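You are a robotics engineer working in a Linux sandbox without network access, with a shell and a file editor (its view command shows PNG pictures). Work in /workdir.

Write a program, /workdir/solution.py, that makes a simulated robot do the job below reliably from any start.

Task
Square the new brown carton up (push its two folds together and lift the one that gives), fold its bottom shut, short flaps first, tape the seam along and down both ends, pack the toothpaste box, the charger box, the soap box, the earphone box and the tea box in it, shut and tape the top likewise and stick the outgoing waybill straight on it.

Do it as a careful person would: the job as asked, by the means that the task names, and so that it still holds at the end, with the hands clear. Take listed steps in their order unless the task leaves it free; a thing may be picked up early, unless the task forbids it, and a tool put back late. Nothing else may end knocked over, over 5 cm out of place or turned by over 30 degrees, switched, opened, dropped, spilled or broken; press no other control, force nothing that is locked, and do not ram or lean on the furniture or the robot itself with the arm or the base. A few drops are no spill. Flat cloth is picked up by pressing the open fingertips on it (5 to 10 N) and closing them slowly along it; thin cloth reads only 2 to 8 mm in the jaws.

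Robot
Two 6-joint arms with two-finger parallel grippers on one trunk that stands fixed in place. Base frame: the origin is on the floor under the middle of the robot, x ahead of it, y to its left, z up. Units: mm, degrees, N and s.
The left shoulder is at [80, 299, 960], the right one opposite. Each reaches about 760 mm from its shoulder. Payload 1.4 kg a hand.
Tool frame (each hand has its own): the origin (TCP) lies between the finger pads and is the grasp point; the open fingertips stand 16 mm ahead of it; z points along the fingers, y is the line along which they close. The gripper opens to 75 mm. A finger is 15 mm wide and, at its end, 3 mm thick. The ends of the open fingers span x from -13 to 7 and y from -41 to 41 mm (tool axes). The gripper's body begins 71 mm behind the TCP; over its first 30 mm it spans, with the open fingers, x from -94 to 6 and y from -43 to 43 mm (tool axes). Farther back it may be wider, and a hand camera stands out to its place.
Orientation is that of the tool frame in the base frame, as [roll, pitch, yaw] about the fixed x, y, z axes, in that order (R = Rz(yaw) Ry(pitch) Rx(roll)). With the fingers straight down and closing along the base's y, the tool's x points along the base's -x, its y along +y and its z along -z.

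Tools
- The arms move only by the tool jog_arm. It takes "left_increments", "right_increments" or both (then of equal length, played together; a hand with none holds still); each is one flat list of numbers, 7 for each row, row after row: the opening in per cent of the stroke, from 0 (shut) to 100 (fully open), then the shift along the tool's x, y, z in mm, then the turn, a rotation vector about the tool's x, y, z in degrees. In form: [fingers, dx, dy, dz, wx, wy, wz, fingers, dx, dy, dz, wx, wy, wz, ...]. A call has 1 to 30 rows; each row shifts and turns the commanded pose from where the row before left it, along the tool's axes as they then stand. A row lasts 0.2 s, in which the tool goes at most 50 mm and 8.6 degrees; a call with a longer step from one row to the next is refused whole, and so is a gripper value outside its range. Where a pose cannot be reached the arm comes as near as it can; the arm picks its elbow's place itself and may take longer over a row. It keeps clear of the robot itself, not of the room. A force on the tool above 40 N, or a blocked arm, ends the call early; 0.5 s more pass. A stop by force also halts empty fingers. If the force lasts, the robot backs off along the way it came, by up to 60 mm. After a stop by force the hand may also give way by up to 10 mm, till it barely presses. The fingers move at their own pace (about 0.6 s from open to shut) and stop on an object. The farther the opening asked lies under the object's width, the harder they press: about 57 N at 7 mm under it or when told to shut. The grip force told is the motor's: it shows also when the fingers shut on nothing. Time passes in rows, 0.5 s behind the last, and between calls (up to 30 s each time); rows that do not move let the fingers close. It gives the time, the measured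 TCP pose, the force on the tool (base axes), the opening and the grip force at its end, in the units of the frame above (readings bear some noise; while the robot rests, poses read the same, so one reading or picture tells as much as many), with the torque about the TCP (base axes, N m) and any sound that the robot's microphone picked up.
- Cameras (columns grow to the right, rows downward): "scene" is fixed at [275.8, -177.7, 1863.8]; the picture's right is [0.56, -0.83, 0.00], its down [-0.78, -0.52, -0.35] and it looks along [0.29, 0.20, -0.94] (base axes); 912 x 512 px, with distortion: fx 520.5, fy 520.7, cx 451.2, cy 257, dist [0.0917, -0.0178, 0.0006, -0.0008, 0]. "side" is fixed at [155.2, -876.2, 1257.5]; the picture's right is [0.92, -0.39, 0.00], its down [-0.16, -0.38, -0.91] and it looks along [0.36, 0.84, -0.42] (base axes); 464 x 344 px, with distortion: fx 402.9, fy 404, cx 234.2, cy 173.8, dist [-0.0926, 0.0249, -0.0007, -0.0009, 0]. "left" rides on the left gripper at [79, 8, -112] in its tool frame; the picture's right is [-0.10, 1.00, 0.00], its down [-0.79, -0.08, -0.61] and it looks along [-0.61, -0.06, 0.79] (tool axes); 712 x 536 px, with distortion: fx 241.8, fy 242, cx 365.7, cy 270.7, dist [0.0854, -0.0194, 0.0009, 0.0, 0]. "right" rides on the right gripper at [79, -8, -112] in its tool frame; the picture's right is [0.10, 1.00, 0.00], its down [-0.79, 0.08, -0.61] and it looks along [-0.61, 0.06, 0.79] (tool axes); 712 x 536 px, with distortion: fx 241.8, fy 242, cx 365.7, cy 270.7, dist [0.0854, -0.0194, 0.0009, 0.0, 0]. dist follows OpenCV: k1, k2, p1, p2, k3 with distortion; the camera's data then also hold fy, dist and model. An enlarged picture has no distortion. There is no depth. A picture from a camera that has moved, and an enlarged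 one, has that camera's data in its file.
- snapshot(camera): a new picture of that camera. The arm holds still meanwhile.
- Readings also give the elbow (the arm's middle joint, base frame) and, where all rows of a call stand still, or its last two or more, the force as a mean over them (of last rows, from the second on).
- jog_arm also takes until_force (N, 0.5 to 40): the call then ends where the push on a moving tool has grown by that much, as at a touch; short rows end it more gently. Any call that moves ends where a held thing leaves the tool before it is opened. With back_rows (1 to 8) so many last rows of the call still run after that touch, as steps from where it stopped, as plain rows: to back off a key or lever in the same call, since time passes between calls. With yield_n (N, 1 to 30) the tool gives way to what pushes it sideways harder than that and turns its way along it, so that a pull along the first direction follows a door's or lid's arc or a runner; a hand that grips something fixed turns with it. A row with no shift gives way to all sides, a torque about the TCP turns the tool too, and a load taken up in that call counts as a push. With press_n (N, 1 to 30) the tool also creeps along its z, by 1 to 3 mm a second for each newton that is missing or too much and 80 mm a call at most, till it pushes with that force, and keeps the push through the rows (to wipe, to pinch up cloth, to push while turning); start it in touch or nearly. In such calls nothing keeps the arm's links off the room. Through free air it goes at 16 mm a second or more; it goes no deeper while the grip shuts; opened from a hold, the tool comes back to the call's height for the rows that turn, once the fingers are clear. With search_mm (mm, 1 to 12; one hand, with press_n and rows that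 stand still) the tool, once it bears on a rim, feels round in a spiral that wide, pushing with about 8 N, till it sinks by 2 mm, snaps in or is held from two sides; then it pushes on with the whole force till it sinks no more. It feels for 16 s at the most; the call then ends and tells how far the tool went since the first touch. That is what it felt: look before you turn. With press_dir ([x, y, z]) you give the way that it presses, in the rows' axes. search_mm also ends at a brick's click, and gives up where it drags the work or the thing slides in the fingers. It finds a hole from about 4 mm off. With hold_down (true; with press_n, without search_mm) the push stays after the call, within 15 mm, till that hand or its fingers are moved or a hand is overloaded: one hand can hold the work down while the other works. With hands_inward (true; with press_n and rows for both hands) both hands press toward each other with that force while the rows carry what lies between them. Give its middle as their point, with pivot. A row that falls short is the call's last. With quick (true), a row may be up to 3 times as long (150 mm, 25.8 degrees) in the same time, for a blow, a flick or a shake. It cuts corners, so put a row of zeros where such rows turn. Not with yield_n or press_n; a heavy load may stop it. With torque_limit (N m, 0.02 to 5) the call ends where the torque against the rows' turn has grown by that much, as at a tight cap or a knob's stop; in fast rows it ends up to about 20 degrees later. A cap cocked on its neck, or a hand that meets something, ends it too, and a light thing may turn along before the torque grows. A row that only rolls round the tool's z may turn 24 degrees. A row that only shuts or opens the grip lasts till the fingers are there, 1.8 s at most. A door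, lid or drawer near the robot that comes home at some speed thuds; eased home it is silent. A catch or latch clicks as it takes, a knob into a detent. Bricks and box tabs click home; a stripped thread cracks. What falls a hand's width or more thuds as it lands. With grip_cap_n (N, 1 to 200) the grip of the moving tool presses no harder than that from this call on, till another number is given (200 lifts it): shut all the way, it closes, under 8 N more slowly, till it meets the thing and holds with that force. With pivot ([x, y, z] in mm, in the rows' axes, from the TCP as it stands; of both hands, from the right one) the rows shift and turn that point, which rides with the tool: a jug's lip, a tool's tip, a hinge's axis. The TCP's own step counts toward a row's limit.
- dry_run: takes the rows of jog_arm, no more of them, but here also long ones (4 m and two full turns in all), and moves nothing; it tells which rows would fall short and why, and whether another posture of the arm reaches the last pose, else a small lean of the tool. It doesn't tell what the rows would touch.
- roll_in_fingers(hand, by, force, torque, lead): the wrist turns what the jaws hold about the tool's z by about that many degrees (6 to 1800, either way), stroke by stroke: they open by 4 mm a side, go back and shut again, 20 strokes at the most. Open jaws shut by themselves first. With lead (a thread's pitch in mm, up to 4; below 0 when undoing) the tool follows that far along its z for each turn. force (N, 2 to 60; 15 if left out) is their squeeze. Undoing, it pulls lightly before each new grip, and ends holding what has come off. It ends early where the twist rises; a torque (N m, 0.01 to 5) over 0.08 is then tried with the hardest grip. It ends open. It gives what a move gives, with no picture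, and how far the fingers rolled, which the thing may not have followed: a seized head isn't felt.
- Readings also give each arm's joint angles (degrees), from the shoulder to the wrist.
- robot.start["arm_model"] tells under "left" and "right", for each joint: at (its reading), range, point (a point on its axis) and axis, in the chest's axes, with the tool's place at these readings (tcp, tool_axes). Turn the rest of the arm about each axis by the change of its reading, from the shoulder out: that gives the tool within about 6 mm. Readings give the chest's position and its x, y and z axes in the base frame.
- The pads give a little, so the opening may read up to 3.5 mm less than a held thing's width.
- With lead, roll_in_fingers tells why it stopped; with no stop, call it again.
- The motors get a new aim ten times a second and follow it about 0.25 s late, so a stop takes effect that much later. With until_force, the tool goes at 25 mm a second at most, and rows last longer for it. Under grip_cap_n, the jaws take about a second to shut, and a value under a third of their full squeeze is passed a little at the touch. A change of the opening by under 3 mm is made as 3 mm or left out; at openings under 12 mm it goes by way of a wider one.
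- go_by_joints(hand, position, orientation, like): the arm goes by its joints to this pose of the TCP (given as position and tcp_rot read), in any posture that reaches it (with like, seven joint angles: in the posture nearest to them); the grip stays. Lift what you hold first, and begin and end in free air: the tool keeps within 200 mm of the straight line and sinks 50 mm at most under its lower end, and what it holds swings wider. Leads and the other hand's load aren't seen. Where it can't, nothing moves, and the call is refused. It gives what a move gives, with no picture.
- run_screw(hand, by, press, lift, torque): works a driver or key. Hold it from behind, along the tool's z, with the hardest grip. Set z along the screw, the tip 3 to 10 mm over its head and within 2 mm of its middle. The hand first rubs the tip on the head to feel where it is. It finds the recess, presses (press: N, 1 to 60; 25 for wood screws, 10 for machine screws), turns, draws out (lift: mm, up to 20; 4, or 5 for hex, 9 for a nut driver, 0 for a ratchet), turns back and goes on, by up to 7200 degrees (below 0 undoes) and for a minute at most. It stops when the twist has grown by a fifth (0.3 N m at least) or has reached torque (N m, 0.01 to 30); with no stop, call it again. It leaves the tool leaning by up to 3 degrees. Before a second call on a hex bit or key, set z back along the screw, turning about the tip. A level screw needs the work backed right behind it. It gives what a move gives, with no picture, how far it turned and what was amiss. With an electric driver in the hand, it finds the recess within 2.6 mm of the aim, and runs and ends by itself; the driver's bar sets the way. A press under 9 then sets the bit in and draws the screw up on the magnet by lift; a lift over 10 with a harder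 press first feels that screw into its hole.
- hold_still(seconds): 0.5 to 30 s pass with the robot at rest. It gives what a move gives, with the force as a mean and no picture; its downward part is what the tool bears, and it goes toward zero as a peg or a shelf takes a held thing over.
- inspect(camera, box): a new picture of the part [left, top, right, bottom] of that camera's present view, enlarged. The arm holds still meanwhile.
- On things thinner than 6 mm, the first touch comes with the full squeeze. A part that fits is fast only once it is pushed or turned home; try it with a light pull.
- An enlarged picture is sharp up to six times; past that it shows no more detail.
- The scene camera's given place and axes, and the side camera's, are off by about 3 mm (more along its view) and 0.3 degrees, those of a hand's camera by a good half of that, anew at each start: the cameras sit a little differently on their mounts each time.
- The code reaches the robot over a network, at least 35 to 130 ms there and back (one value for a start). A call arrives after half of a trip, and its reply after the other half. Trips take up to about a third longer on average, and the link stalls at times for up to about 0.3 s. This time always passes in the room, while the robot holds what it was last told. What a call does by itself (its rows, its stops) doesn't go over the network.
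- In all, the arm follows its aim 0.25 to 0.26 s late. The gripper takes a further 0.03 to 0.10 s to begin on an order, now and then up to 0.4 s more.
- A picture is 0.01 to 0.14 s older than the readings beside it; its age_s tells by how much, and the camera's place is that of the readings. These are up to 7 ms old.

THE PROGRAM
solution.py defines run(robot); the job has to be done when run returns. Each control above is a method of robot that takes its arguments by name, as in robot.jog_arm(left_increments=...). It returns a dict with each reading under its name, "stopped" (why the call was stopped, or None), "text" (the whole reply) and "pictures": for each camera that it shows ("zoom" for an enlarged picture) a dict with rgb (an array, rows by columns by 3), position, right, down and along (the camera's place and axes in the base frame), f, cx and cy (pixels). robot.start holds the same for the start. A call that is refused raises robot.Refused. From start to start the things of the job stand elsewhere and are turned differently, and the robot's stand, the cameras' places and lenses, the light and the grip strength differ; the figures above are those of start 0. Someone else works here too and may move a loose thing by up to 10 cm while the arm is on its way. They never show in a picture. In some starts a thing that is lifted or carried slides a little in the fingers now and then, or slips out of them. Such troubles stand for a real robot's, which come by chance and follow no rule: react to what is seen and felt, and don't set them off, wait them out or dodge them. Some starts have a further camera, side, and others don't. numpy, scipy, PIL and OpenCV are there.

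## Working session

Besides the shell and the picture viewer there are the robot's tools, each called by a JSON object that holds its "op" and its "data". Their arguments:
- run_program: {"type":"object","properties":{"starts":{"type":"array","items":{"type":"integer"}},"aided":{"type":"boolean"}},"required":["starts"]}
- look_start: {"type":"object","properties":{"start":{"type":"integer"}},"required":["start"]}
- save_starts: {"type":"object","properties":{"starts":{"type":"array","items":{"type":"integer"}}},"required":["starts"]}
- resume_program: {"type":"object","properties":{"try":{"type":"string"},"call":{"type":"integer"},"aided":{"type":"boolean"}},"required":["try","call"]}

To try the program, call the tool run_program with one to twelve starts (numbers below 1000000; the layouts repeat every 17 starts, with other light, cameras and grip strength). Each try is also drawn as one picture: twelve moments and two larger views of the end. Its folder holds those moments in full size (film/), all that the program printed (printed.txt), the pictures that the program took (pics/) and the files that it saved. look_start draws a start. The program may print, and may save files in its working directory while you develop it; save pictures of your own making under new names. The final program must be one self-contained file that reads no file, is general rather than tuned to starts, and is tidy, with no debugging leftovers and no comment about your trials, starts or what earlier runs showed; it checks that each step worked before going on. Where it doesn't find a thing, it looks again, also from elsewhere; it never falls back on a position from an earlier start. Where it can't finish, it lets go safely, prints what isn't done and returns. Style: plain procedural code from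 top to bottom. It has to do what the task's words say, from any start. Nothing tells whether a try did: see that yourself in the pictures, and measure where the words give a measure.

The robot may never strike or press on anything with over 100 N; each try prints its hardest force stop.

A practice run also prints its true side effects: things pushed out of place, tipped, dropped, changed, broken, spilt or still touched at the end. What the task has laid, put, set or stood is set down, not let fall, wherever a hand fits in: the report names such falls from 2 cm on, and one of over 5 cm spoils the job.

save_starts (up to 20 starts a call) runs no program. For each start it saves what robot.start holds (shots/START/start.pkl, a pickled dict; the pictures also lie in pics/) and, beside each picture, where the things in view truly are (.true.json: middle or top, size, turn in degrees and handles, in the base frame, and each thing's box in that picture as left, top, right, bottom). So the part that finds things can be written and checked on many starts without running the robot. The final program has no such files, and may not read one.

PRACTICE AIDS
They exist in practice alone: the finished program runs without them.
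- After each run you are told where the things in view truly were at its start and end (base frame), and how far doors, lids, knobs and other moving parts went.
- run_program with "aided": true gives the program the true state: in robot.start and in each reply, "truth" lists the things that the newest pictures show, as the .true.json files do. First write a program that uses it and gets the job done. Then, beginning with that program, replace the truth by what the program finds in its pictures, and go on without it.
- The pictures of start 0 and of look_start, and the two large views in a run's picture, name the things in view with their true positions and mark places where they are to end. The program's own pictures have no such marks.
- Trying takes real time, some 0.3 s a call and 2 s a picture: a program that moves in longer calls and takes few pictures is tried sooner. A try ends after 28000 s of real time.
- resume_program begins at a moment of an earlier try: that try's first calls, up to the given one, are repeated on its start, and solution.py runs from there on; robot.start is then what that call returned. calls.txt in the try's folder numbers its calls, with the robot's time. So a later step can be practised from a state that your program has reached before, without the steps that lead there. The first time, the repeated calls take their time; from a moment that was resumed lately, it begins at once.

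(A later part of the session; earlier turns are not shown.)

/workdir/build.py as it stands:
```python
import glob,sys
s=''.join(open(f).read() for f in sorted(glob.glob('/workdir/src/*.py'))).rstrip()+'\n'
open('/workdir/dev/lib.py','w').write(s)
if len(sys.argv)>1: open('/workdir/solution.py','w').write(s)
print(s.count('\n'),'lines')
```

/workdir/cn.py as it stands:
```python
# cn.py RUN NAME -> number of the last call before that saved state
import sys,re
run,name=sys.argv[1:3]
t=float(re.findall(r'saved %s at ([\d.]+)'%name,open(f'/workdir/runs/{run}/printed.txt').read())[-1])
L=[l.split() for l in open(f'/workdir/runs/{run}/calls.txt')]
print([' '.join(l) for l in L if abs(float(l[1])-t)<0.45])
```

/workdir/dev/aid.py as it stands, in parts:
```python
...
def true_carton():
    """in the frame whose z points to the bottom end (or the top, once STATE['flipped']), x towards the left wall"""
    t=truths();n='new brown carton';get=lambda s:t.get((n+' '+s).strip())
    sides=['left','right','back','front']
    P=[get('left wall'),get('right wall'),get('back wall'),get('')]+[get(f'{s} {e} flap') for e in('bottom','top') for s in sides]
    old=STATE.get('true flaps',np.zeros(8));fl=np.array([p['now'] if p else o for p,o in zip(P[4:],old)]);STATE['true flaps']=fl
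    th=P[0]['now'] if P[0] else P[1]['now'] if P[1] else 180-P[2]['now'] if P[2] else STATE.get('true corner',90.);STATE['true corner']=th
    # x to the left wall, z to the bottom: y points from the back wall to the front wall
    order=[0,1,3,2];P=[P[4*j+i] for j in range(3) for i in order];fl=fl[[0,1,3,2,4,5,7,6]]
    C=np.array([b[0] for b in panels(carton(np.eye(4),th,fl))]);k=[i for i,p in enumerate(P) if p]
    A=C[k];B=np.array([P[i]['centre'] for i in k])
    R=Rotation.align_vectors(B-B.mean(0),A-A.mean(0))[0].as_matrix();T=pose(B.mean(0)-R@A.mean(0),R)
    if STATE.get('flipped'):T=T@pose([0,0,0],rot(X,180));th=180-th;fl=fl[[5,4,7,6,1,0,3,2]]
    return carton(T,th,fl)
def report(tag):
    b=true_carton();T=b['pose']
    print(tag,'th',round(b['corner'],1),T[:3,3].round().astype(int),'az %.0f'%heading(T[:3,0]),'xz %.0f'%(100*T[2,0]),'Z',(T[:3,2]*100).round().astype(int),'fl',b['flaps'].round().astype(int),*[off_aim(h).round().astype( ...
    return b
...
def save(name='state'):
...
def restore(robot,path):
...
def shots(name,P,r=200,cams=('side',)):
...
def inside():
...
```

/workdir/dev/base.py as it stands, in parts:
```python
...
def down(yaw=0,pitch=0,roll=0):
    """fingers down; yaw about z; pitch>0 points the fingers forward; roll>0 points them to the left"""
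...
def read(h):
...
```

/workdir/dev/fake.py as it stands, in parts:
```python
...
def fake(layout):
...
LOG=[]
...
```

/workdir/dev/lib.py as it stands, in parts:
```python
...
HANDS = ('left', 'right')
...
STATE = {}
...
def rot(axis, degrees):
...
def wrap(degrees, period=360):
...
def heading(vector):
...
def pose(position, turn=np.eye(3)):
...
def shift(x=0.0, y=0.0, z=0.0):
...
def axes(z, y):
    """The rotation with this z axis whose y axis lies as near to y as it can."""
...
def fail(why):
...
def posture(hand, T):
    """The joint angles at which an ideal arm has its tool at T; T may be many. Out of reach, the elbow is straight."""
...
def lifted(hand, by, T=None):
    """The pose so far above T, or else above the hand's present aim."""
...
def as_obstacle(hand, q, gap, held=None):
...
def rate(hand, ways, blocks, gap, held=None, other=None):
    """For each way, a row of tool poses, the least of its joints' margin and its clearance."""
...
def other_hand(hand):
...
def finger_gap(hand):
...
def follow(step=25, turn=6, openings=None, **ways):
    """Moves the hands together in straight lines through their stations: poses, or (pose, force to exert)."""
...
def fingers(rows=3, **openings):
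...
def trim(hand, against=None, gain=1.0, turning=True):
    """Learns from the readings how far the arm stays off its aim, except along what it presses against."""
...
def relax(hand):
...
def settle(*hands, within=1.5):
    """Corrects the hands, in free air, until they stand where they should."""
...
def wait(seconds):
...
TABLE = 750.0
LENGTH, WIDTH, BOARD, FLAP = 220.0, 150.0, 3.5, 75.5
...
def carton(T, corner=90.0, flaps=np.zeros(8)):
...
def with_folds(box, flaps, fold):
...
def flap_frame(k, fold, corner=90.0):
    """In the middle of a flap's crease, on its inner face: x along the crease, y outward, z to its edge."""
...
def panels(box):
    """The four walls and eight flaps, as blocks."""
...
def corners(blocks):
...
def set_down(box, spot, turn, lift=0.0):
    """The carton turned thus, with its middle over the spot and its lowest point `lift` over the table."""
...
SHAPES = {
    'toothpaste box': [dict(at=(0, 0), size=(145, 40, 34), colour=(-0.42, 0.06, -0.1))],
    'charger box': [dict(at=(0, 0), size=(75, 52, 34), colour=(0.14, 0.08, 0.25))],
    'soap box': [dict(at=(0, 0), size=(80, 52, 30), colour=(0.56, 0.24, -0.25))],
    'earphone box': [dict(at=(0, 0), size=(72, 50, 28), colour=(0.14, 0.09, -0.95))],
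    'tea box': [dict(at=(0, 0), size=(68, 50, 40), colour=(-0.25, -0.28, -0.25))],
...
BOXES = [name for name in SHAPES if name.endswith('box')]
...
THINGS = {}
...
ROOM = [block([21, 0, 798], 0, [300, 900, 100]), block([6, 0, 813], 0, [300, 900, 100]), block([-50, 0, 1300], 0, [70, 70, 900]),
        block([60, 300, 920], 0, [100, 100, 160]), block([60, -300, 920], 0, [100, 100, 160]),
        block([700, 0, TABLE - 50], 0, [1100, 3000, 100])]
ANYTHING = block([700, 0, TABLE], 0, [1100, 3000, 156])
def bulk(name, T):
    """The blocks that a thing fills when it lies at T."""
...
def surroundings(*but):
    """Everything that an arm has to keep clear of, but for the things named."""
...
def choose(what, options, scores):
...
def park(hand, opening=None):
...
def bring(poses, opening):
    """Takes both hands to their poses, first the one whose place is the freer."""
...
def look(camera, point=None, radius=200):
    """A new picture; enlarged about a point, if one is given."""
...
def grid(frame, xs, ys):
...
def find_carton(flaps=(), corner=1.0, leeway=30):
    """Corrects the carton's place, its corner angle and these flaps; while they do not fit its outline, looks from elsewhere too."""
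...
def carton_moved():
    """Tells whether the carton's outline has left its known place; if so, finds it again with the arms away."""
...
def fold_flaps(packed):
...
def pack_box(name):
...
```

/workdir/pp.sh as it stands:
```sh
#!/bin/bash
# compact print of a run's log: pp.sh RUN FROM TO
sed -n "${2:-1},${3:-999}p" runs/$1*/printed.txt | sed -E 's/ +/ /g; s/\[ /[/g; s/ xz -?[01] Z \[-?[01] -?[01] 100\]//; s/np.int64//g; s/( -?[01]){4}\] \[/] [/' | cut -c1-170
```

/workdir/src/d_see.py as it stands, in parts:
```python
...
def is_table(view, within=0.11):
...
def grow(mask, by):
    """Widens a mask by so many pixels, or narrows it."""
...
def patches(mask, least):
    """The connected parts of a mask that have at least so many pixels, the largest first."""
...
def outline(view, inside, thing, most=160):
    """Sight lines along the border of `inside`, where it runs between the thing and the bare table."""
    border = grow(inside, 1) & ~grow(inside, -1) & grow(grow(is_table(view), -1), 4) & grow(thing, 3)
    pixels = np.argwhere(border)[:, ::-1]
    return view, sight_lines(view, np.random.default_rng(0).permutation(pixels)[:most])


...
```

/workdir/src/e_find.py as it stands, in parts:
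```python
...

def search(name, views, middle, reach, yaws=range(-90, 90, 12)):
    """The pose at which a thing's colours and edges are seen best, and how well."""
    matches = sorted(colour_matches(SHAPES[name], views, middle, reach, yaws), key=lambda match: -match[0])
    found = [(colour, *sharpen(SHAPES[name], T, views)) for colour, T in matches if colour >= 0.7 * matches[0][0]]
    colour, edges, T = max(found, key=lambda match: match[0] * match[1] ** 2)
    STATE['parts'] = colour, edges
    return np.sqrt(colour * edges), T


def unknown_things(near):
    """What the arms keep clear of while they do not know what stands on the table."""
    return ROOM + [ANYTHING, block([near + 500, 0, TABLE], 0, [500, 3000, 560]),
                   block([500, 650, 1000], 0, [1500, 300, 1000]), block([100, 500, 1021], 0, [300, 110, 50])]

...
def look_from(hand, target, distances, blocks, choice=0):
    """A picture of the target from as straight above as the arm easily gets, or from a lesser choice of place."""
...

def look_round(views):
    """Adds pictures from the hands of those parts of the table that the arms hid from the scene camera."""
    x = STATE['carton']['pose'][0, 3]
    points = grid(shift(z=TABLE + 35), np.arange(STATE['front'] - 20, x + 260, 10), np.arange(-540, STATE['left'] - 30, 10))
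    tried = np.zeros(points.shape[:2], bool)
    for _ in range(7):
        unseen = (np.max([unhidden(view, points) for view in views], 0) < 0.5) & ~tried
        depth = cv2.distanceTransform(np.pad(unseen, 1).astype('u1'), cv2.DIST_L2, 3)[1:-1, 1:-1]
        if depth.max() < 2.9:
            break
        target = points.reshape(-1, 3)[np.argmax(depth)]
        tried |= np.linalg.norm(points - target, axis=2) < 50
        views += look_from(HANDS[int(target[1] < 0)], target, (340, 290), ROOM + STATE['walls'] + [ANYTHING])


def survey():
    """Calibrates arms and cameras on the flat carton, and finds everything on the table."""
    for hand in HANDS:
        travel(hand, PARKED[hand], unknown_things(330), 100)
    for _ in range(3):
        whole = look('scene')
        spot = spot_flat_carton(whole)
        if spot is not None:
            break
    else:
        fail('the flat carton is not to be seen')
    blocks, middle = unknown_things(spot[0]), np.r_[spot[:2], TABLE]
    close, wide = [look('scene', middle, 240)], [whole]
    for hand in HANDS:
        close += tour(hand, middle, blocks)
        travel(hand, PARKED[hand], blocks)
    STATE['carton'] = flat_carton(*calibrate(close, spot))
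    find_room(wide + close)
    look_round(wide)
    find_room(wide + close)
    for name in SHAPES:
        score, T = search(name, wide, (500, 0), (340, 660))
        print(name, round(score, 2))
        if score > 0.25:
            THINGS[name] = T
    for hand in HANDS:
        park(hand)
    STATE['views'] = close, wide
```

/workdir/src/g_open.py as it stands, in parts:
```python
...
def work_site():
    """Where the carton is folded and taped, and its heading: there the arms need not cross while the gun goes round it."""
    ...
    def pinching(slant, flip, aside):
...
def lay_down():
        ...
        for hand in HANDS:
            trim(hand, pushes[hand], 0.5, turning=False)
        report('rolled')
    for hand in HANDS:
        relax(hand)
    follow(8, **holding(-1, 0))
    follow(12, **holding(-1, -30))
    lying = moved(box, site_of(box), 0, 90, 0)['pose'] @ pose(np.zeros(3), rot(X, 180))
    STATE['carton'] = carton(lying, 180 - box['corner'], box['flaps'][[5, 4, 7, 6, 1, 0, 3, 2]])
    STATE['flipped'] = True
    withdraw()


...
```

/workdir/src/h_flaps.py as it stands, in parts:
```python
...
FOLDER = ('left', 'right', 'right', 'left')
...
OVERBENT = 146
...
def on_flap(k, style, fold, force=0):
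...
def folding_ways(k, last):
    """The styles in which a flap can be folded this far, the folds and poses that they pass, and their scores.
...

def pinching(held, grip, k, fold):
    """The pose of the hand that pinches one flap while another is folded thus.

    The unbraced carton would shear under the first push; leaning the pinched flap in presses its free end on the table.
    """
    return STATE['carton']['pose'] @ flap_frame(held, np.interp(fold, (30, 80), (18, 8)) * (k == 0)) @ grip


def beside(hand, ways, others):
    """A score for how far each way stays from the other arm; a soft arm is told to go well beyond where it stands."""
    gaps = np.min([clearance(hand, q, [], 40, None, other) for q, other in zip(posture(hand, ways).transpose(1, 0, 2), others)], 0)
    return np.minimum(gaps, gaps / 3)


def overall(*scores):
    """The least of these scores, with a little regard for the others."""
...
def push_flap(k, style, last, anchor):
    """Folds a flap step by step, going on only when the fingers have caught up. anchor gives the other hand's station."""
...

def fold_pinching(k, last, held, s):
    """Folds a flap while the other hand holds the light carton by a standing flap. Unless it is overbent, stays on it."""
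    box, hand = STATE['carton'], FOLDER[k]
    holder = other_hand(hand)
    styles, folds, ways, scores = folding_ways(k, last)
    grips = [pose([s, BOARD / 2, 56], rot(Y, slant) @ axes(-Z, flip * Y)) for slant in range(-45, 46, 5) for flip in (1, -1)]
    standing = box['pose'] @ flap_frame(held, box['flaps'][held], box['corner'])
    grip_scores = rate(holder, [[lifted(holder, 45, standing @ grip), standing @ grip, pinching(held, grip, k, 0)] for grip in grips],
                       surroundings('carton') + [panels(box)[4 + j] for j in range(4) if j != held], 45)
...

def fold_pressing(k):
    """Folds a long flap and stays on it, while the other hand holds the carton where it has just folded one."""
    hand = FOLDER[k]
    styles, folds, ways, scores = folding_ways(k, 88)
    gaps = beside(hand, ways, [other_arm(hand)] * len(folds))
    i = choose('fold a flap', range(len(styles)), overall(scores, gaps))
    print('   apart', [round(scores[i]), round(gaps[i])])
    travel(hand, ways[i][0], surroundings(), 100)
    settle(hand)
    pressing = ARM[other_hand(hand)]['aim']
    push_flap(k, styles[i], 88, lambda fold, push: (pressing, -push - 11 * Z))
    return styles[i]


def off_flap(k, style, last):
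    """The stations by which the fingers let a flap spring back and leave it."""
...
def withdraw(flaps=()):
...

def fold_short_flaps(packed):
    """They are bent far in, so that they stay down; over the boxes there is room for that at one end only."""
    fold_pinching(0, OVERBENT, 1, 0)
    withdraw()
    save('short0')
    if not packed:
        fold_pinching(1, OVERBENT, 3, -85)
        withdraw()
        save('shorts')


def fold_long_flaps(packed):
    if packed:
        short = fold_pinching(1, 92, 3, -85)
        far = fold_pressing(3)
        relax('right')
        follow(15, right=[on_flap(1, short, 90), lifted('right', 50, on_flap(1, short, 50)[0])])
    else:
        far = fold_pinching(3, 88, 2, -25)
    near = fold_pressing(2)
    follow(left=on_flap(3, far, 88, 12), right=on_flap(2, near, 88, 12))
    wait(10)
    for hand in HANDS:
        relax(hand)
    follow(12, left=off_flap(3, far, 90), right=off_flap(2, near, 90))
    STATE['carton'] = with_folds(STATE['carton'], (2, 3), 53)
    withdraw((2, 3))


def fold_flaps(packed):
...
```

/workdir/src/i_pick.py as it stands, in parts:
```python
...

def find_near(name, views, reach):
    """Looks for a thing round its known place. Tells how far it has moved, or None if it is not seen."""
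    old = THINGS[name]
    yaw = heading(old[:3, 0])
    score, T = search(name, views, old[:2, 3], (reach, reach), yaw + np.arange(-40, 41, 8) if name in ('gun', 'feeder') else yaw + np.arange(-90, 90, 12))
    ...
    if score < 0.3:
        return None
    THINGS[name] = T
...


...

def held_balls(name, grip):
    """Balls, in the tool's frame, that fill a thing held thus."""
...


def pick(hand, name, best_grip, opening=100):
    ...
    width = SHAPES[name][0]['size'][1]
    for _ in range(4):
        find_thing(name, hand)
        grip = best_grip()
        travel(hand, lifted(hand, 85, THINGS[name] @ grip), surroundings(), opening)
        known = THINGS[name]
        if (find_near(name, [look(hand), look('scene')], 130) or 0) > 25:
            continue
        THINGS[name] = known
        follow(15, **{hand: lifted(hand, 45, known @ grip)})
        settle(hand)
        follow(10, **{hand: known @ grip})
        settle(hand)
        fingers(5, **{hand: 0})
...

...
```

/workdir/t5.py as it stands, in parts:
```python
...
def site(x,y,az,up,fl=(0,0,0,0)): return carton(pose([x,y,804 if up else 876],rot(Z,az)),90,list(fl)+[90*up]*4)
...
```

```bash
cd /workdir; python3 - <<'E'
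p='src/i_pick.py';s=open(p).read()
a=s.index("def find_near(");b=s.index("def held_balls")
s=s[:a]+'''def find_near(name, views, least):
    """Looks for a thing round its known place. Tells how far it has moved, or None if it is not seen."""
    old = THINGS[name]
    yaw = heading(old[:3, 0])
    score, T = search(name, views, old[:2, 3], (130, 130), yaw + np.arange(-48, 49, 12) if name not in BOXES else yaw + np.arange(-84, 85, 12))
    print('  near', name, round(score, 2), (T[:2, 3] - old[:2, 3]).round(), round(wrap(heading(T[:3, 0]) - yaw)))
    if score < least:
        return None
    THINGS[name] = T
    return np.linalg.norm(T[:2, 3] - old[:2, 3]) + abs(wrap(heading(T[:3, 0]) - yaw))


def find_thing(name, hand):
    """Finds a thing exactly with a hand's camera. While it is not seen, searches the whole table and looks from elsewhere."""
    for choice in range(4):
        middle = corners(bulk(name, THINGS[name])).mean((0, 1))
        views = look_from(hand, middle, (260, 300, 340), surroundings(), choice)
        if views and find_near(name, views, 0.48 - 0.04 * choice) is not None:
            return
        park(hand)
        views.append(look('scene'))
        look_round(views, surroundings())
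        THINGS[name] = search_table(name, views)[1]
    fail(f'the {name} is not to be seen')


'''+s[b:]
s=s.replace("""        known = THINGS[name]
        if (find_near(name, [look(hand), look('scene')], 130) or 0) > 25:
            continue
        THINGS[name] = known
        follow(15, **{hand: lifted(hand, 45, known @ grip)})
        settle(hand)
        follow(10, **{hand: known @ grip})
""","""        change = find_near(name, [look(hand), look('scene')], 0.3)
        if change is None or change > 25:
            continue
        follow(15, **{hand: lifted(hand, 45, THINGS[name] @ grip)})
        settle(hand)
        follow(10, **{hand: THINGS[name] @ grip})
""").replace("    for _ in range(4):\n        find_thing","    for _ in range(5):\n        find_thing")
open(p,'w').write(s)
p='src/e_find.py';s=open(p).read()
s=s.replace("def search(name, views, middle, reach, yaws=range(-90, 90, 12)):","def search(name, views, middle, reach, yaws):")
s=s.replace("""    return np.sqrt(colour * edges), T

""","""    return np.sqrt(colour * edges), T


def search_table(name, views):
    return search(name, views, (STATE['front'] + 270, 0), (300, 620), range(-90, 90, 12) if name in BOXES else range(-120, 121, 12))

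""")
s=s.replace("def look_round(views):","def look_round(views, blocks):").replace("    x = STATE['carton']['pose'][0, 3]\n    points = grid(shift(z=TABLE + 35), np.arange(STATE['front'] - 20, x + 260, 10)","    points = grid(shift(z=TABLE + 35), STATE['front'] + np.arange(-20, 460, 10)")
s=s.replace("(340, 290), ROOM + STATE['walls'] + [ANYTHING])","(340, 290), blocks + [ANYTHING])")
s=s.replace("    look_round(wide)\n","    look_round(wide, ROOM + STATE['walls'])\n")
s=s.replace("""    for name in SHAPES:
        score, T = search(name, wide, (500, 0), (340, 660))
        print(name, round(score, 2))
        if score > 0.25:
            THINGS[name] = T
""","""    scores = {}
    for name in SHAPES:
        scores[name], THINGS[name] = search_table(name, wide)
    print('survey', *[round(score, 2) for score in scores.values()])
    for name in SHAPES:
        if scores[name] < 0.5:
            find_thing(name, HANDS[name not in BOXES])
""").replace("    STATE['views'] = close, wide\n","")
open(p,'w').write(s)
E
python3 build.py; python3 cn.py 094_start0 cha
cat > solution.py <<'E'
import sys; sys.path.insert(0,'/workdir/dev')
from aid import *
def run(robot):
    restore(robot,'094_start0/cha')
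    try:
        for n in BOXES[2:]:
            pack_box(n);save(n[:3]);inside()
        park('left')
        save('packed')
    finally:
        shots('packed',STATE['carton']['pose'][:3,3],170,('scene',))
E
```

```text
1840 lines
['651 856.9 s jog_arm', '652 857.0 s snapshot', '653 857.0 s snapshot', '654 857.1 s snapshot', '655 857.3 s snapshot']
```

{"op": "resume_program", "data": {"try": "094_start0", "call": 655, "aided": true}}

```text
start 0: the program ran to its end; ended at 1087 s after 175 calls; force stops 0; side effects: none; picture: runs/096_start0/film.png
truly, at the start (base frame, mm): new brown carton middle [505.0, 99.0, 752.0], turned -68.0 degrees; toothpaste box middle [484.0, 305.0, 767.0], turned -7.0 degrees; new brown carton inside top [463.0, 82.0, 828.0], turned -68.0 degrees; charger box middle [617.0, 342.0, 767.0], turned -9.0 degrees; soap box middle [493.0, 398.0, 765.0], turned 154.0 degrees; earphone box middle [725.0, 379.0, 764.0], turned 6.0 degrees; tea box middle [676.0, 196.0, 770.0], turned 105.0 degrees; outgoing waybill middle [545.0, -448.0, 825.0], turned -69.0 degrees; new brown carton front bottom flap middle [422.0, 66.0, 752.0], turned to 0.0 degrees (shut 90.0, open 0.0); new brown carton left bottom flap middle [413.0, 100.0, 758.0], turned to 0.0 degrees (shut 90.0, open 0.0); new brown carton back bottom flap middle [478.0, -74.0, 761.0], turned to 0.0 degrees (shut 90.0, open 0.0); new brown carton left wall middle [492.0, 131.0, 758.0], turned to 2.0 degrees (shut 90.0, open 0.0); new brown carton right bottom flap middle [495.0, -105.0, 754.0], turned to -0.0 degrees (shut 90.0, open 0.0); door lever middle [189.0, 572.0, 1021.0], turned to -0.0 degrees (shut 0.0, open 40.0); new brown carton left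 top flap middle [571.0, 163.0, 758.0], turned to 0.0 degrees (shut 90.0, open 0.0); new brown carton back wall middle [560.0, -41.0, 761.0], turned to 178.0 degrees (shut 90.0, open 0.0)
truly, at the end (base frame, mm): new brown carton middle [468.0, 19.0, 802.0], turned -39.0 degrees; toothpaste box middle [462.0, -33.0, 774.0], turned -37.0 degrees; charger box middle [391.0, -54.0, 773.0], turned 140.0 degrees; soap box middle [455.0, -111.0, 772.0], turned 140.0 degrees; earphone box middle [416.0, -81.0, 803.0], turned 141.0 degrees; tea box middle [457.0, -36.0, 811.0], turned 142.0 degrees; outgoing waybill middle [545.0, -448.0, 825.0], turned -69.0 degrees; door lever middle [189.0, 572.0, 1021.0], turned to -0.0 degrees (shut 0.0, open 40.0); new brown carton back top flap middle [376.0, -103.0, 891.0], turned to 1.0 degrees (shut 90.0, open 0.0); blue tape gun middle [405.0, -308.0, 779.0], turned -69.0 degrees; new brown carton back wall middle [376.0, -104.0, 802.0], turned to 92.5 degrees (shut 90.0, open 0.0); new brown carton left top flap middle [335.0, 28.0, 887.0], turned to -0.5 degrees (shut 90.0, open 0.0); new brown carton left wall middle [335.0, 28.0, 802.0], turned to 87.5 degrees (shut 90.0, open 0.0); new brown carton right top flap middle [510.0, -113.0, 887.0], turned to -1.4 degrees (shut 90.0, open 0.0); new brown carton back bottom flap middle [400.0, -74.0, 752.0], turned to 90.0 degrees (shut 90.0, open 0.0); door middle [-100.0, 572.0, 999.0], turned to 0.0 degrees (shut 0.0, open 100.0)
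truly, parts that move: new brown carton front bottom flap turns from 90 (shut) to 0 (open) degrees: 0 at the start, 0 to 90.2 on the way, 90.1 at the end; new brown carton left bottom flap turns from 90 (shut) to 0 (open) degrees: 0 at the start, 0 to 89.9 on the way, 89.8 at the end; new brown carton back bottom flap turns from 90 (shut) to 0 (open) degrees: 0 at the start, 0 to 90.2 on the way, 90 at the end; new brown carton left wall turns from 90 (shut) to 0 (open) degrees: 2 at the start, 2 to 87.5 on the way, 87.5 at the end; new brown carton right bottom flap turns from 90 (shut) to 0 (open) degrees: -0 at the start, -0 to 89.9 on the way, 89.8 at the end; door lever turns from 0 (shut) to 40 (open) degrees: -0 at the start, -0 to -0 on the way, -0 at the end; new brown carton left top flap turns from 90 (shut) to 0 (open) degrees: 0 at the start, -0.5 to 1 on the way, -0.5 at the end; new brown carton back wall turns from 90 (shut) to 0 (open) degrees: 178 at the start, 92.5 to 178 on the way, 92.5 at the end
  near soap box 0.63 [-6. -1.] 0
pack a box 8 (1, 347)
  near soap box 0.58 [ 2. -2.] -1
  gap 51.5 [4.8 1.9 3.3]
above th 92.5 [422 -43 803] az 141 xz -0 Z [  0   0 100] fl [ 0  1  1  0 90 90 90 90] [ 1 -1 -1] [-5  4  0] give 10 2
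in th 92.5 [422 -42 803] az 141 xz 0 Z [  0   0 100] fl [ 0  1  1  0 90 90 90 90] [ 4 -3  8] [-5  4  0] give 19 2
out th 92.5 [422 -42 802] az 141 xz -0 Z [  0   0 100] fl [ 0  1  1  0 90 90 90 90] [-1 -1  3] [-5  4  0] give 5 2
saved soa at 907.4
inside ('too', [-25, -33, 19], 2, 0) ('cha', [17, 28, 17], -1, 4) ('soa', [-69, 32, 16], -1, 0)
  near earphone box 0.75 [ 4. -7.] 0
fetch a box 12 (0, 292)
  near earphone box 0.46 [-4. -0.] 1
  gap 47.4 [-0.4 -0.9 -2.1]
put a box down 21 717
  near earphone box 0.68 [-2. -8.] 0
pack a box 9 (0, 39)
  near earphone box 0.66 [-2. -2.] 0
  gap 47.3 [ 0.1  1.1 -0.2]
above th 92.5 [422 -43 803] az 141 xz -0 Z [  0   0 100] fl [ 0  1  1  0 90 90 90 90] [-3  1  4] [-5  4  0] give 9 2
in th 92.5 [422 -42 803] az 141 xz 0 Z [  0   0 100] fl [-1  0  1  0 90 90 90 90] [-9  7 -1] [-5  4  0] give 18 2
out th 92.5 [422 -42 803] az 141 xz 0 Z [  0   0 100] fl [-1  0  1  0 90 90 90 90] [-2 -1  2] [-5  4  0] give 10 2
saved ear at 996.5
inside ('too', [-25, -32, 18], 2, 0) ('cha', [16, 29, 17], -1, 4) ('soa', [-69, 33, 17], -1, 0) ('ear', [-21, 31, 47], 3, 2)
  near tea box 0.67 [-2.  4.] -1
fetch a box 9 (0, 294)
  near tea box 0.53 [ 2. -4.] 3
  gap 48.8 [ 6.5 -1.3 10.7]
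put a box down 28 627
  near tea box 0.71 [ 1. -5.] -2
pack a box 9 (1, 1)
  near tea box 0.63 [ 1. -2.] 0
  gap 47.9 [-0.4 -1.   0.6]
above th 92.5 [422 -42 803] az 141 xz -0 Z [  0   0 100] fl [-1  0  1  0 90 90 90 90] [-1 -1  0] [-5  4  0] give 8 2
in th 92.5 [422 -42 802] az 141 xz 0 Z [  0   0 100] fl [-1  0  1  0 90 90 90 90] [ 1 -1  3] [-5  4  0] give 5 2
out th 92.5 [422 -42 803] az 141 xz -0 Z [  0   0 100] fl [-1  0  1  0 90 90 90 90] [-3  0 -2] [-5  4  0] give 8 2
saved tea at 1082.5
inside ('too', [-25, -32, 18], 2, 0) ('cha', [17, 29, 18], -1, 4) ('soa', [-69, 33, 16], -1, 0) ('ear', [-20, 34, 47], 0, 2) ('tea', [-23, -27, 55], 1, 0)
saved packed at 1086.5
```

```bash
cd /workdir; python3 cn.py 096_start0 packed
cat > solution.py <<'E'
import sys; sys.path.insert(0,'/workdir/dev')
from aid import *
def run(robot):
    restore(robot,'096_start0/packed')
    try:
        find_carton()
        fold_flaps(True)
        save('folded')
    finally:
        shots('packed',STATE['carton']['pose'][:3,3],170,('scene','side'))
E
```

```text
['828 1086.5 s jog_arm', '829 1086.6 s snapshot', '830 1086.7 s inspect']
```

{"op": "resume_program", "data": {"try": "096_start0", "call": 828, "aided": true}}

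```text
start 0: the program crashed; ended at 1239 s after 177 calls; force stops 1, the hardest at 42 N; side effects: send carton front top is still touched; send carton right top is still touched; picture: runs/097_start0/film.png
truly, at the start (base frame, mm): new brown carton middle [505.0, 99.0, 752.0], turned -68.0 degrees; toothpaste box middle [484.0, 305.0, 767.0], turned -7.0 degrees; new brown carton inside top [463.0, 82.0, 828.0], turned -68.0 degrees; charger box middle [617.0, 342.0, 767.0], turned -9.0 degrees; soap box middle [493.0, 398.0, 765.0], turned 154.0 degrees; earphone box middle [725.0, 379.0, 764.0], turned 6.0 degrees; tea box middle [676.0, 196.0, 770.0], turned 105.0 degrees; outgoing waybill middle [545.0, -448.0, 825.0], turned -69.0 degrees; new brown carton front bottom flap middle [422.0, 66.0, 752.0], turned to 0.0 degrees (shut 90.0, open 0.0); new brown carton left bottom flap middle [413.0, 100.0, 758.0], turned to 0.0 degrees (shut 90.0, open 0.0); new brown carton back bottom flap middle [478.0, -74.0, 761.0], turned to 0.0 degrees (shut 90.0, open 0.0); new brown carton left wall middle [492.0, 131.0, 758.0], turned to 2.0 degrees (shut 90.0, open 0.0); new brown carton right bottom flap middle [495.0, -105.0, 754.0], turned to -0.0 degrees (shut 90.0, open 0.0); door lever middle [189.0, 572.0, 1021.0], turned to -0.0 degrees (shut 0.0, open 40.0); new brown carton left top flap middle [571.0, 163.0, 758.0], turned to 0.0 degrees (shut 90.0, open 0.0); new brown carton back wall middle [560.0, -41.0, 761.0], turned to 178.0 degrees (shut 90.0, open 0.0)
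truly, at the end (base frame, mm): new brown carton middle [433.0, -80.0, 802.0], turned -53.0 degrees; toothpaste box middle [412.0, -130.0, 779.0], turned -52.0 degrees; charger box middle [338.0, -135.0, 784.0], turned 126.0 degrees; soap box middle [387.0, -205.0, 784.0], turned 126.0 degrees; earphone box middle [360.0, -166.0, 814.0], turned 128.0 degrees; tea box middle [410.0, -125.0, 816.0], turned 125.0 degrees; outgoing waybill middle [545.0, -448.0, 825.0], turned -69.0 degrees; new brown carton front top flap middle [446.0, -70.0, 889.0], turned to -9.6 degrees (shut 90.0, open 0.0); new brown carton left top flap middle [335.0, -65.0, 857.0], turned to 90.2 degrees (shut 90.0, open 0.0); new brown carton right top flap middle [421.0, -185.0, 855.0], turned to 93.5 degrees (shut 90.0, open 0.0); new brown carton back top flap middle [322.0, -171.0, 907.0], turned to -1.3 degrees (shut 90.0, open 0.0); new brown carton front bottom flap middle [398.0, -106.0, 756.0], turned to 89.9 degrees (shut 90.0, open 0.0); new brown carton left wall middle [307.0, -38.0, 810.0], turned to 87.6 degrees (shut 90.0, open 0.0); new brown carton left bottom flap middle [327.0, -71.0, 764.0], turned to 89.7 degrees (shut 90.0, open 0.0); new brown carton back wall middle [314.0, -176.0, 819.0], turned to 92.4 degrees (shut 90.0, open 0.0); new brown carton right wall middle [441.0, -218.0, 810.0], turned to 87.6 degrees (shut 90.0, open 0.0)
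truly, parts that move: new brown carton front bottom flap turns from 90 (shut) to 0 (open) degrees: 0 at the start, 0 to 90.2 on the way, 89.9 at the end; new brown carton left bottom flap turns from 90 (shut) to 0 (open) degrees: 0 at the start, 0 to 89.9 on the way, 89.7 at the end; new brown carton back bottom flap turns from 90 (shut) to 0 (open) degrees: 0 at the start, 0 to 90.1 on the way, 90 at the end; new brown carton left wall turns from 90 (shut) to 0 (open) degrees: 2 at the start, 2 to 87.6 on the way, 87.6 at the end; new brown carton right bottom flap turns from 90 (shut) to 0 (open) degrees: -0 at the start, -0 to 89.9 on the way, 89.7 at the end; door lever turns from 0 (shut) to 40 (open) degrees: -0 at the start, -0 to -0 on the way, -0 at the end; new brown carton left top flap turns from 90 (shut) to 0 (open) degrees: 0 at the start, -0.5 to 151.1 on the way, 90.2 at the end; new brown carton back wall turns from 90 (shut) to 0 (open) degrees: 178 at the start, 92.4 to 178 on the way, 92.4 at the end
give 15 33
flap 3 88 th 92.4 [398 -88 803] az 158 xz 0 Z [  0   0 100] fl [102  90   2   2  90  90  90  90] [ 3  3 -7] [-5 -3 -8] give 15 32
flap 3 88 th 92.4 [398 -88 803] az 158 xz 0 Z [  0   0 100] fl [102  90   2   2  90  90  90  90] [ 3  3 -7] [-5 -3 -8] give 15 30
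flap 3 88 th 92.4 [398 -88 803] az 158 xz 0 Z [  0   0 100] fl [102  90   2   2  90  90  90  90] [ 3  3 -6] [-4 -3 -9] give 15 29
fold a flap 11 5
   apart [16, 10]
flap 2 36 th 92.4 [ 364 -134  802] az 125 xz 0 Z [  0   0 100] fl [81 90 -1 -5 90 90 90 90] [-34 -20   1] [10 -7 -8] give 15 13
flap 2 49 th 92.4 [ 366 -133  806] az 125 xz -0 Z [  4   3 100] fl [85 90 -1 -6 90 90 90 90] [-30  -2 -18] [10 -8 -1] give 6 24
flap 2 62 th 92.4 [ 371 -129  812] az 125 xz -0 Z [11  8 99] fl [94 90 -1 -6 90 90 90 90] [-34  16 -43] [12 -5  4] give 9 44
flap 2 75 th 92.4 [ 371 -129  812] az 125 xz -0 Z [10  7 99] fl [ 96  90  -1 -10  90  90  90  90] [-36  19 -55] [ 8 -5 11] give 26 66
flap 2 75 th 92.4 [ 371 -129  812] az 126 xz 0 Z [11  7 99] fl [ 96  90  -1 -12  90  90  90  90] [-36  19 -55] [ 8 -4 11] give 25 75
flap 2 75 th 92.4 [ 371 -129  812] az 126 xz 0 Z [10  7 99] fl [ 96  90  -1 -12  90  90  90  90] [-36  19 -56] [ 8 -3  9] give 25 82
flap 2 88 th 92.4 [ 370 -130  810] az 126 xz 0 Z [ 9  6 99] fl [ 96  90  -1 -15  90  90  90  90] [-34  20 -56] [ 4 -4 14] give 28 106
cut short: stopped in row 1 (right hand): the force on the tool passed its limit at 42 N (the readings are from after the stop); the commanded pose is now the measured one
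Traceback (most recent call last):
  File "solution.py", line 7, in run
    fold_flaps(True)
    ~~~~~~~~~~^^^^^^
  File "/workdir/dev/lib.py", line 1507, in fold_flaps
    fold_long_flaps(packed)
    ~~~~~~~~~~~~~~~^^^^^^^^
  File "/workdir/dev/lib.py", line 1495, in fold_long_flaps
    near = fold_pressing(2)
  File "/workdir/dev/lib.py", line 1459, in fold_pressing
    push_flap(k, styles[i], 88, lambda fold, push: (pressing, -push - 11 * Z))
    ~~~~~~~~~^^^^^^^^^^^^^^^^^^^^^^^^^^^^^^^^^^^^^^^^^^^^^^^^^^^^^^^^^^^^^^^^^
  File "/workdir/dev/lib.py", line 1407, in push_flap
    fail('a flap does not fold')
    ~~~~^^^^^^^^^^^^^^^^^^^^^^^^
  File "/workdir/dev/lib.py", line 104, in fail
    raise RuntimeError(why)
RuntimeError: a flap does not fold
```

```bash
cd /workdir; ./pp.sh 097 1 50 | sed 's/ 90 90 90 90\]/]/'
```

```text
 found [414. -48.] 140.8 91.6 [0. 0. 0. 0. 90. 90. 90. 90.] 0.84
fold a flap 11 ((76), (31))
 apart [9, 38, 14]
pinched 2.6 th 92.5 [422 -42 802] az 141 fl [-1 0 1 0] [1 1 0] [-4 -1 -1] give 5 5
flap 0 36 th 92.5 [422 -40 803] az 140 fl [16 42 1 0] [-5 5 -13] [-9 3 -6] give 39 56
flap 0 49 th 92.5 [422 -40 803] az 140 fl [13 53 1 0] [-7 7 -9] [-7 3 -5] give 32 49
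flap 0 62 th 92.5 [422 -40 803] az 140 fl [10 64 1 0] [-9 9 -4] [-6 1 -4] give 27 40
flap 0 75 th 92.5 [423 -40 803] az 140 fl [6 80 1 0] [-8 8 -4] [-3 1 -4] give 19 34
flap 0 88 th 92.5 [425 -41 803] az 141 fl [5 98 1 0] [-4 5 -5] [0 -2 -4] give 17 32
flap 0 101 th 92.5 [425 -41 803] az 141 fl [5 105 1 0] [2 -3 -1] [1 -3 -4] give 26 31
flap 0 114 th 92.5 [425 -41 803] az 141 fl [5 118 1 0] [0 0 -1] [1 -4 -4] give 34 32
flap 0 127 th 92.5 [425 -40 803] az 141 fl [5 135 1 0] [-4 2 -3] [2 -4 -4] give 36 35
flap 0 140 th 92.5 [425 -40 803] az 141 fl [5 151 1 0] [-6 4 -3] [2 -4 -3] give 29 37
flap 0 146 th 92.5 [425 -40 804] az 141 fl [5 150 1 0] [-1 1 2] [2 -4 -3] give 29 37
 found [417. -43.] 139.3 89.8 [90. 0. 0. 0. 90. 90. 90. 90.] 0.75
 found [416. -42.] 139.1 89.8 [90. 0. 0. 0. 90. 90. 90. 90.] 0.71
 found [416. -42.] 138.6 90.1 [90. 0. 0. 0. 90. 90. 90. 90.] 0.56
 found [414. -43.] 138.4 90.1 [90. 0. 0. 0. 90. 90. 90. 90.] 0.7
rest th 92.5 [426 -38 802] az 140 fl [4 90 1 0] [-6 -1 -2] [0 3 0] give 3 7
saved short0 at 1171.3
fold a flap 19 ((15), (0))
 apart [15, 49, 45]
pinched 2.6 th 92.5 [426 -38 803] az 140 fl [4 90 1 0] [-1 1 -2] [-4 0 -8] give 7 9
flap 1 36 th 92.5 [426 -38 803] az 139 fl [55 90 1 1] [-1 0 -3] [-9 -2 -13] give 13 24
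flap 1 49 th 92.5 [426 -38 803] az 139 fl [63 90 1 1] [-1 0 -3] [-4 -5 -10] give 12 20
flap 1 62 th 92.5 [426 -38 803] az 139 fl [74 90 1 1] [-1 1 -4] [-1 -7 -7] give 16 15
flap 1 75 th 92.5 [426 -38 803] az 139 fl [85 90 1 1] [-1 1 -4] [1 -6 -4] give 24 12
flap 1 88 th 92.5 [426 -38 803] az 139 fl [96 90 1 1] [-1 2 -4] [2 -5 -4] give 34 21
flap 1 92 th 92.5 [426 -38 803] az 139 fl [100 90 1 1] [-1 1 -4] [2 2 -4] give 37 19
fold a flap 14 0
 apart [19, 12]
flap 3 36 th 92.5 [409 -73 802] az 159 fl [102 90 1 9] [-20 0 -14] [8 13 -6] give 22 23
flap 3 49 th 92.4 [408 -74 802] az 159 fl [102 90 1 6] [-9 7 -12] [10 10 -6] give 19 26
flap 3 62 th 92.4 [406 -82 803] az 159 fl [102 90 2 2] [1 5 -14] [6 3 -6] give 23 30
flap 3 75 th 92.4 [405 -83 803] az 159 fl [102 90 2 2] [7 7 -11] [5 1 -6] give 22 39
flap 3 88 th 92.4 [402 -86 803] az 158 fl [102 90 2 2] [8 6 -7] [-1 -3 -7] give 20 43
flap 3 88 th 92.4 [402 -86 803] az 158 fl [102 90 2 2] [8 5 -8] [-2 -3 -7] give 18 42
flap 3 88 th 92.4 [399 -87 803] az 158 fl [102 90 2 2] [4 4 -7] [-4 -3 -7] give 17 38
flap 3 88 th 92.4 [398 -88 803] az 158 fl [102 90 2 2] [4 4 -7] [-5 -4 -8] give 16 36
flap 3 88 th 92.4 [398 -88 803] az 158 fl [102 90 2 2] [3 3 -7] [-5 -4 -8] give 15 33
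flap 3 88 th 92.4 [398 -88 803] az 158 fl [102 90 2 2] [3 3 -7] [-5 -3 -8] give 15 32
flap 3 88 th 92.4 [398 -88 803] az 158 fl [102 90 2 2] [3 3 -7] [-5 -3 -8] give 15 30
flap 3 88 th 92.4 [398 -88 803] az 158 fl [102 90 2 2] [3 3 -6] [-4 -3 -9] give 15 29
fold a flap 11 5
 apart [16, 10]
flap 2 36 th 92.4 [364 -134 802] az 125 fl [81 90 -1 -5] [-34 -20 1] [10 -7 -8] give 15 13
flap 2 49 th 92.4 [366 -133 806] az 125 xz -0 Z [4 3 100] fl [85 90 -1 -6] [-30 -2 -18] [10 -8 -1] give 6 24
flap 2 62 th 92.4 [371 -129 812] az 125 xz -0 Z [11 8 99] fl [94 90 -1 -6] [-34 16 -43] [12 -5 4] give 9 44
flap 2 75 th 92.4 [371 -129 812] az 125 xz -0 Z [10 7 99] fl [96 90 -1 -10] [-36 19 -55] [8 -5 11] give 26 66
flap 2 75 th 92.4 [371 -129 812] az 126 xz 0 Z [11 7 99] fl [96 90 -1 -12] [-36 19 -55] [8 -4 11] give 25 75
```

```bash
cd /workdir
python3 - <<'E'
p='dev/aid.py';s=open(p).read();s=s.replace("fl[[5,4,7,6,1,0,3,2]]","fl[[4,5,7,6,0,1,3,2]]");open(p,'w').write(s)
p='src/g_open.py';s=open(p).read();s=s.replace("[[5, 4, 7, 6, 1, 0, 3, 2]]","[[4, 5, 7, 6, 0, 1, 3, 2]]");open(p,'w').write(s)
p='src/d_see.py';s=open(p).read()
s=s.replace("""    border = grow(inside, 1) & ~grow(inside, -1) & grow(grow(is_table(view), -1), 4) & grow(thing, 3)
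""","""    table = np.any(patches(grow(is_table(view), -1), inside.size / 100) + [np.zeros_like(inside)], 0)
    border = grow(inside, 1) & ~grow(inside, -1) & grow(table, 4) & grow(thing, 3)
""");open(p,'w').write(s)
p='src/h_flaps.py';s=open(p).read()
a=s.index("def pinching(held");b=s.index("def beside")
s=s[:a]+'''def pinching(held, grip, bend):
    return STATE['carton']['pose'] @ flap_frame(held, bend) @ grip


def brace(k, fold):
    """The unbraced carton would shear under the first push; leaning the pinched flap in presses its free end on the table."""
    return np.interp(fold, (30, 80), (18, 8)) * (k == 0)


'''+s[b:]
a=s.index("def fold_pinching");b=s.index("def fold_pressing")
s=s[:a]+'''def fold_pinching(k, last, held, s, lock=0):
    """Folds a flap while the other hand holds the light carton by a standing flap, which it then bends in by `lock` over it."""
    box, hand = STATE['carton'], FOLDER[k]
    holder = other_hand(hand)
    styles, folds, ways, scores = folding_ways(k, last)
    grips = [pose([s, BOARD / 2, 56], rot(Y, slant) @ axes(-Z, flip * Y)) for slant in range(-70, 71, 5) for flip in (1, -1)]
    standing = box['pose'] @ flap_frame(held, box['flaps'][held], box['corner'])
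    free = surroundings('carton') + [panels(box)[4 + j] for j in range(4) if j != held]
    grip_scores = overall(rate(holder, [[lifted(holder, 45, standing @ grip), standing @ grip] for grip in grips], free, 45),
                          rate(holder, [[pinching(held, grip, bend) for bend in (brace(k, 0), lock / 2, lock)] for grip in grips], free, 4))
    pairs = [(i, j) for j in np.flatnonzero(grip_scores > -2) for i in np.argsort(-scores)[:25]]
    gaps = {j: beside(hand, ways, [as_obstacle(holder, posture(holder, pinching(held, grips[j], brace(k, fold) + lock * (fold == last))), 20)
                                   for fold in folds]) for j in {j for _, j in pairs}}
    i, j = choose('fold a flap', pairs, [overall(scores[i], grip_scores[j], gaps[j][i]) for i, j in pairs])
    print('   apart', [round(scores[i]), round(grip_scores[j]), round(gaps[j][i])])
    style, grip = styles[i], grips[j]
    bring({hand: ways[i][0], holder: lifted(holder, 45, standing @ grip)}, {hand: 100 * (last != OVERBENT), holder: 60})
    if carton_moved():
        return fold_pinching(k, last, held, s, lock)
    follow(12, **{holder: standing @ grip})
    settle(holder)
    fingers(5, **{holder: 0})
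    report('pinched %.1f' % finger_gap(holder))
    if not 1 < finger_gap(holder) < 7:
        fail('the flap is not between the fingers')
    follow(8, 4, **{holder: (pinching(held, grip, brace(k, 0)), -5 * Z)})
    STATE['carton'] = {**box, 'corner': 90}
    push_flap(k, style, last, lambda fold, push: (pinching(held, grip, brace(k, fold)), -push - 5 * Z))
    if lock:
        for bend in np.linspace(0, lock, 4)[1:]:
            follow(8, 3, **{holder: (pinching(held, grip, bend), -8 * Z)})
            trim(holder, Z, 0.6, turning=False)
            report('lock')
    pinch = pinching(held, grip, brace(k, last) + 0.55 * lock)
    if k < 2:
        wait(12)
        relax(hand)
        follow(12, 3, **{hand: off_flap(k, style, last), holder: pinch})
    relax(holder)
    follow(**{holder: pinch})
    fingers(4, **{holder: 30})
    follow(15, **{holder: [pinch @ shift(z=-35), lifted(holder, 25, pinch @ shift(z=-35))]})
    STATE['carton'] = with_folds(STATE['carton'], [held], 0.55 * lock)
    return style


'''+s[b:]
a=s.index("def fold_short_flaps")
s=s[:a]+'''def fold_short_flaps(packed):
    """They are bent far in, so that they stay down. Over the boxes there is room for that at one end only."""
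    fold_pinching(0, OVERBENT, 1, 0)
    withdraw()
    save('short0')
    if packed:
        fold_pinching(1, 92, 3, -85, lock=62)
    else:
        fold_pinching(1, OVERBENT, 3, -85)
    withdraw((3,))
    save('shorts')


def fold_long_flaps():
    far = fold_pinching(3, 88, 2, -25)
    near = fold_pressing(2)
    follow(left=on_flap(3, far, 88, 12), right=on_flap(2, near, 88, 12))
    wait(10)
    for hand in HANDS:
        relax(hand)
    follow(12, left=off_flap(3, far, 90), right=off_flap(2, near, 90))
    STATE['carton'] = with_folds(STATE['carton'], (2, 3), 53)
    withdraw((2, 3))


def fold_flaps(packed):
    fold_short_flaps(packed)
    fold_long_flaps()
'''
open(p,'w').write(s)
E
python3 build.py; cat > t21.py <<'E'
import sys; sys.path.insert(0,'/workdir/dev')
from fake import *
for L in map(int,sys.argv[1:]):
    r=fake(L);site=work_site();LOG.clear();t0=time.time()
    STATE['carton']=set_down(carton(np.eye(4),92,[0]*4+[90]*4),site[:2],rot(Z,site[2]))
    for n in BOXES:THINGS.pop(n)
    lib.print=lambda *a:LOG.append(str(a[1]))
    try:fold_flaps(True)
    except RuntimeError as e:LOG.append('<'+str(e)+'>')
    print(L,*LOG,round(time.time()-t0))
E
python3 -W ignore t21.py 0 9 16; python3 cn.py 097_start0 short0
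```

```text
1845 lines
0 fold:11 [9, 27, 14] fold:18 [15, 15, 39] fold:22 [19, 26, 28] fold:9 [13, 8] 3
9 fold:11 [9, 27, 14] fold:18 [15, 15, 39] fold:22 [19, 26, 28] fold:9 [13, 8] 3
16 fold:11 [9, 27, 14] fold:18 [15, 15, 39] fold:22 [19, 26, 28] fold:9 [13, 8] 3
['896 1171.3 s jog_arm', '897 1171.4 s inspect']
```

```bash
cd /workdir; cat > solution.py <<'E'
import sys; sys.path.insert(0,'/workdir/dev')
from aid import *
def run(robot):
    restore(robot,'097_start0/short0')
    try:
        find_carton()
        fold_pinching(1, 92, 3, -85, lock=62)
        withdraw((3,))
        save('shorts')
        fold_long_flaps()
        save('folded')
    finally:
        shots('packed',STATE['carton']['pose'][:3,3],170,('scene','side'))
E
sed -i "s/'fl',b\['flaps'\].round()/'fl',b['flaps'][:4].round()/" dev/aid.py
```

```text
(no output)
```

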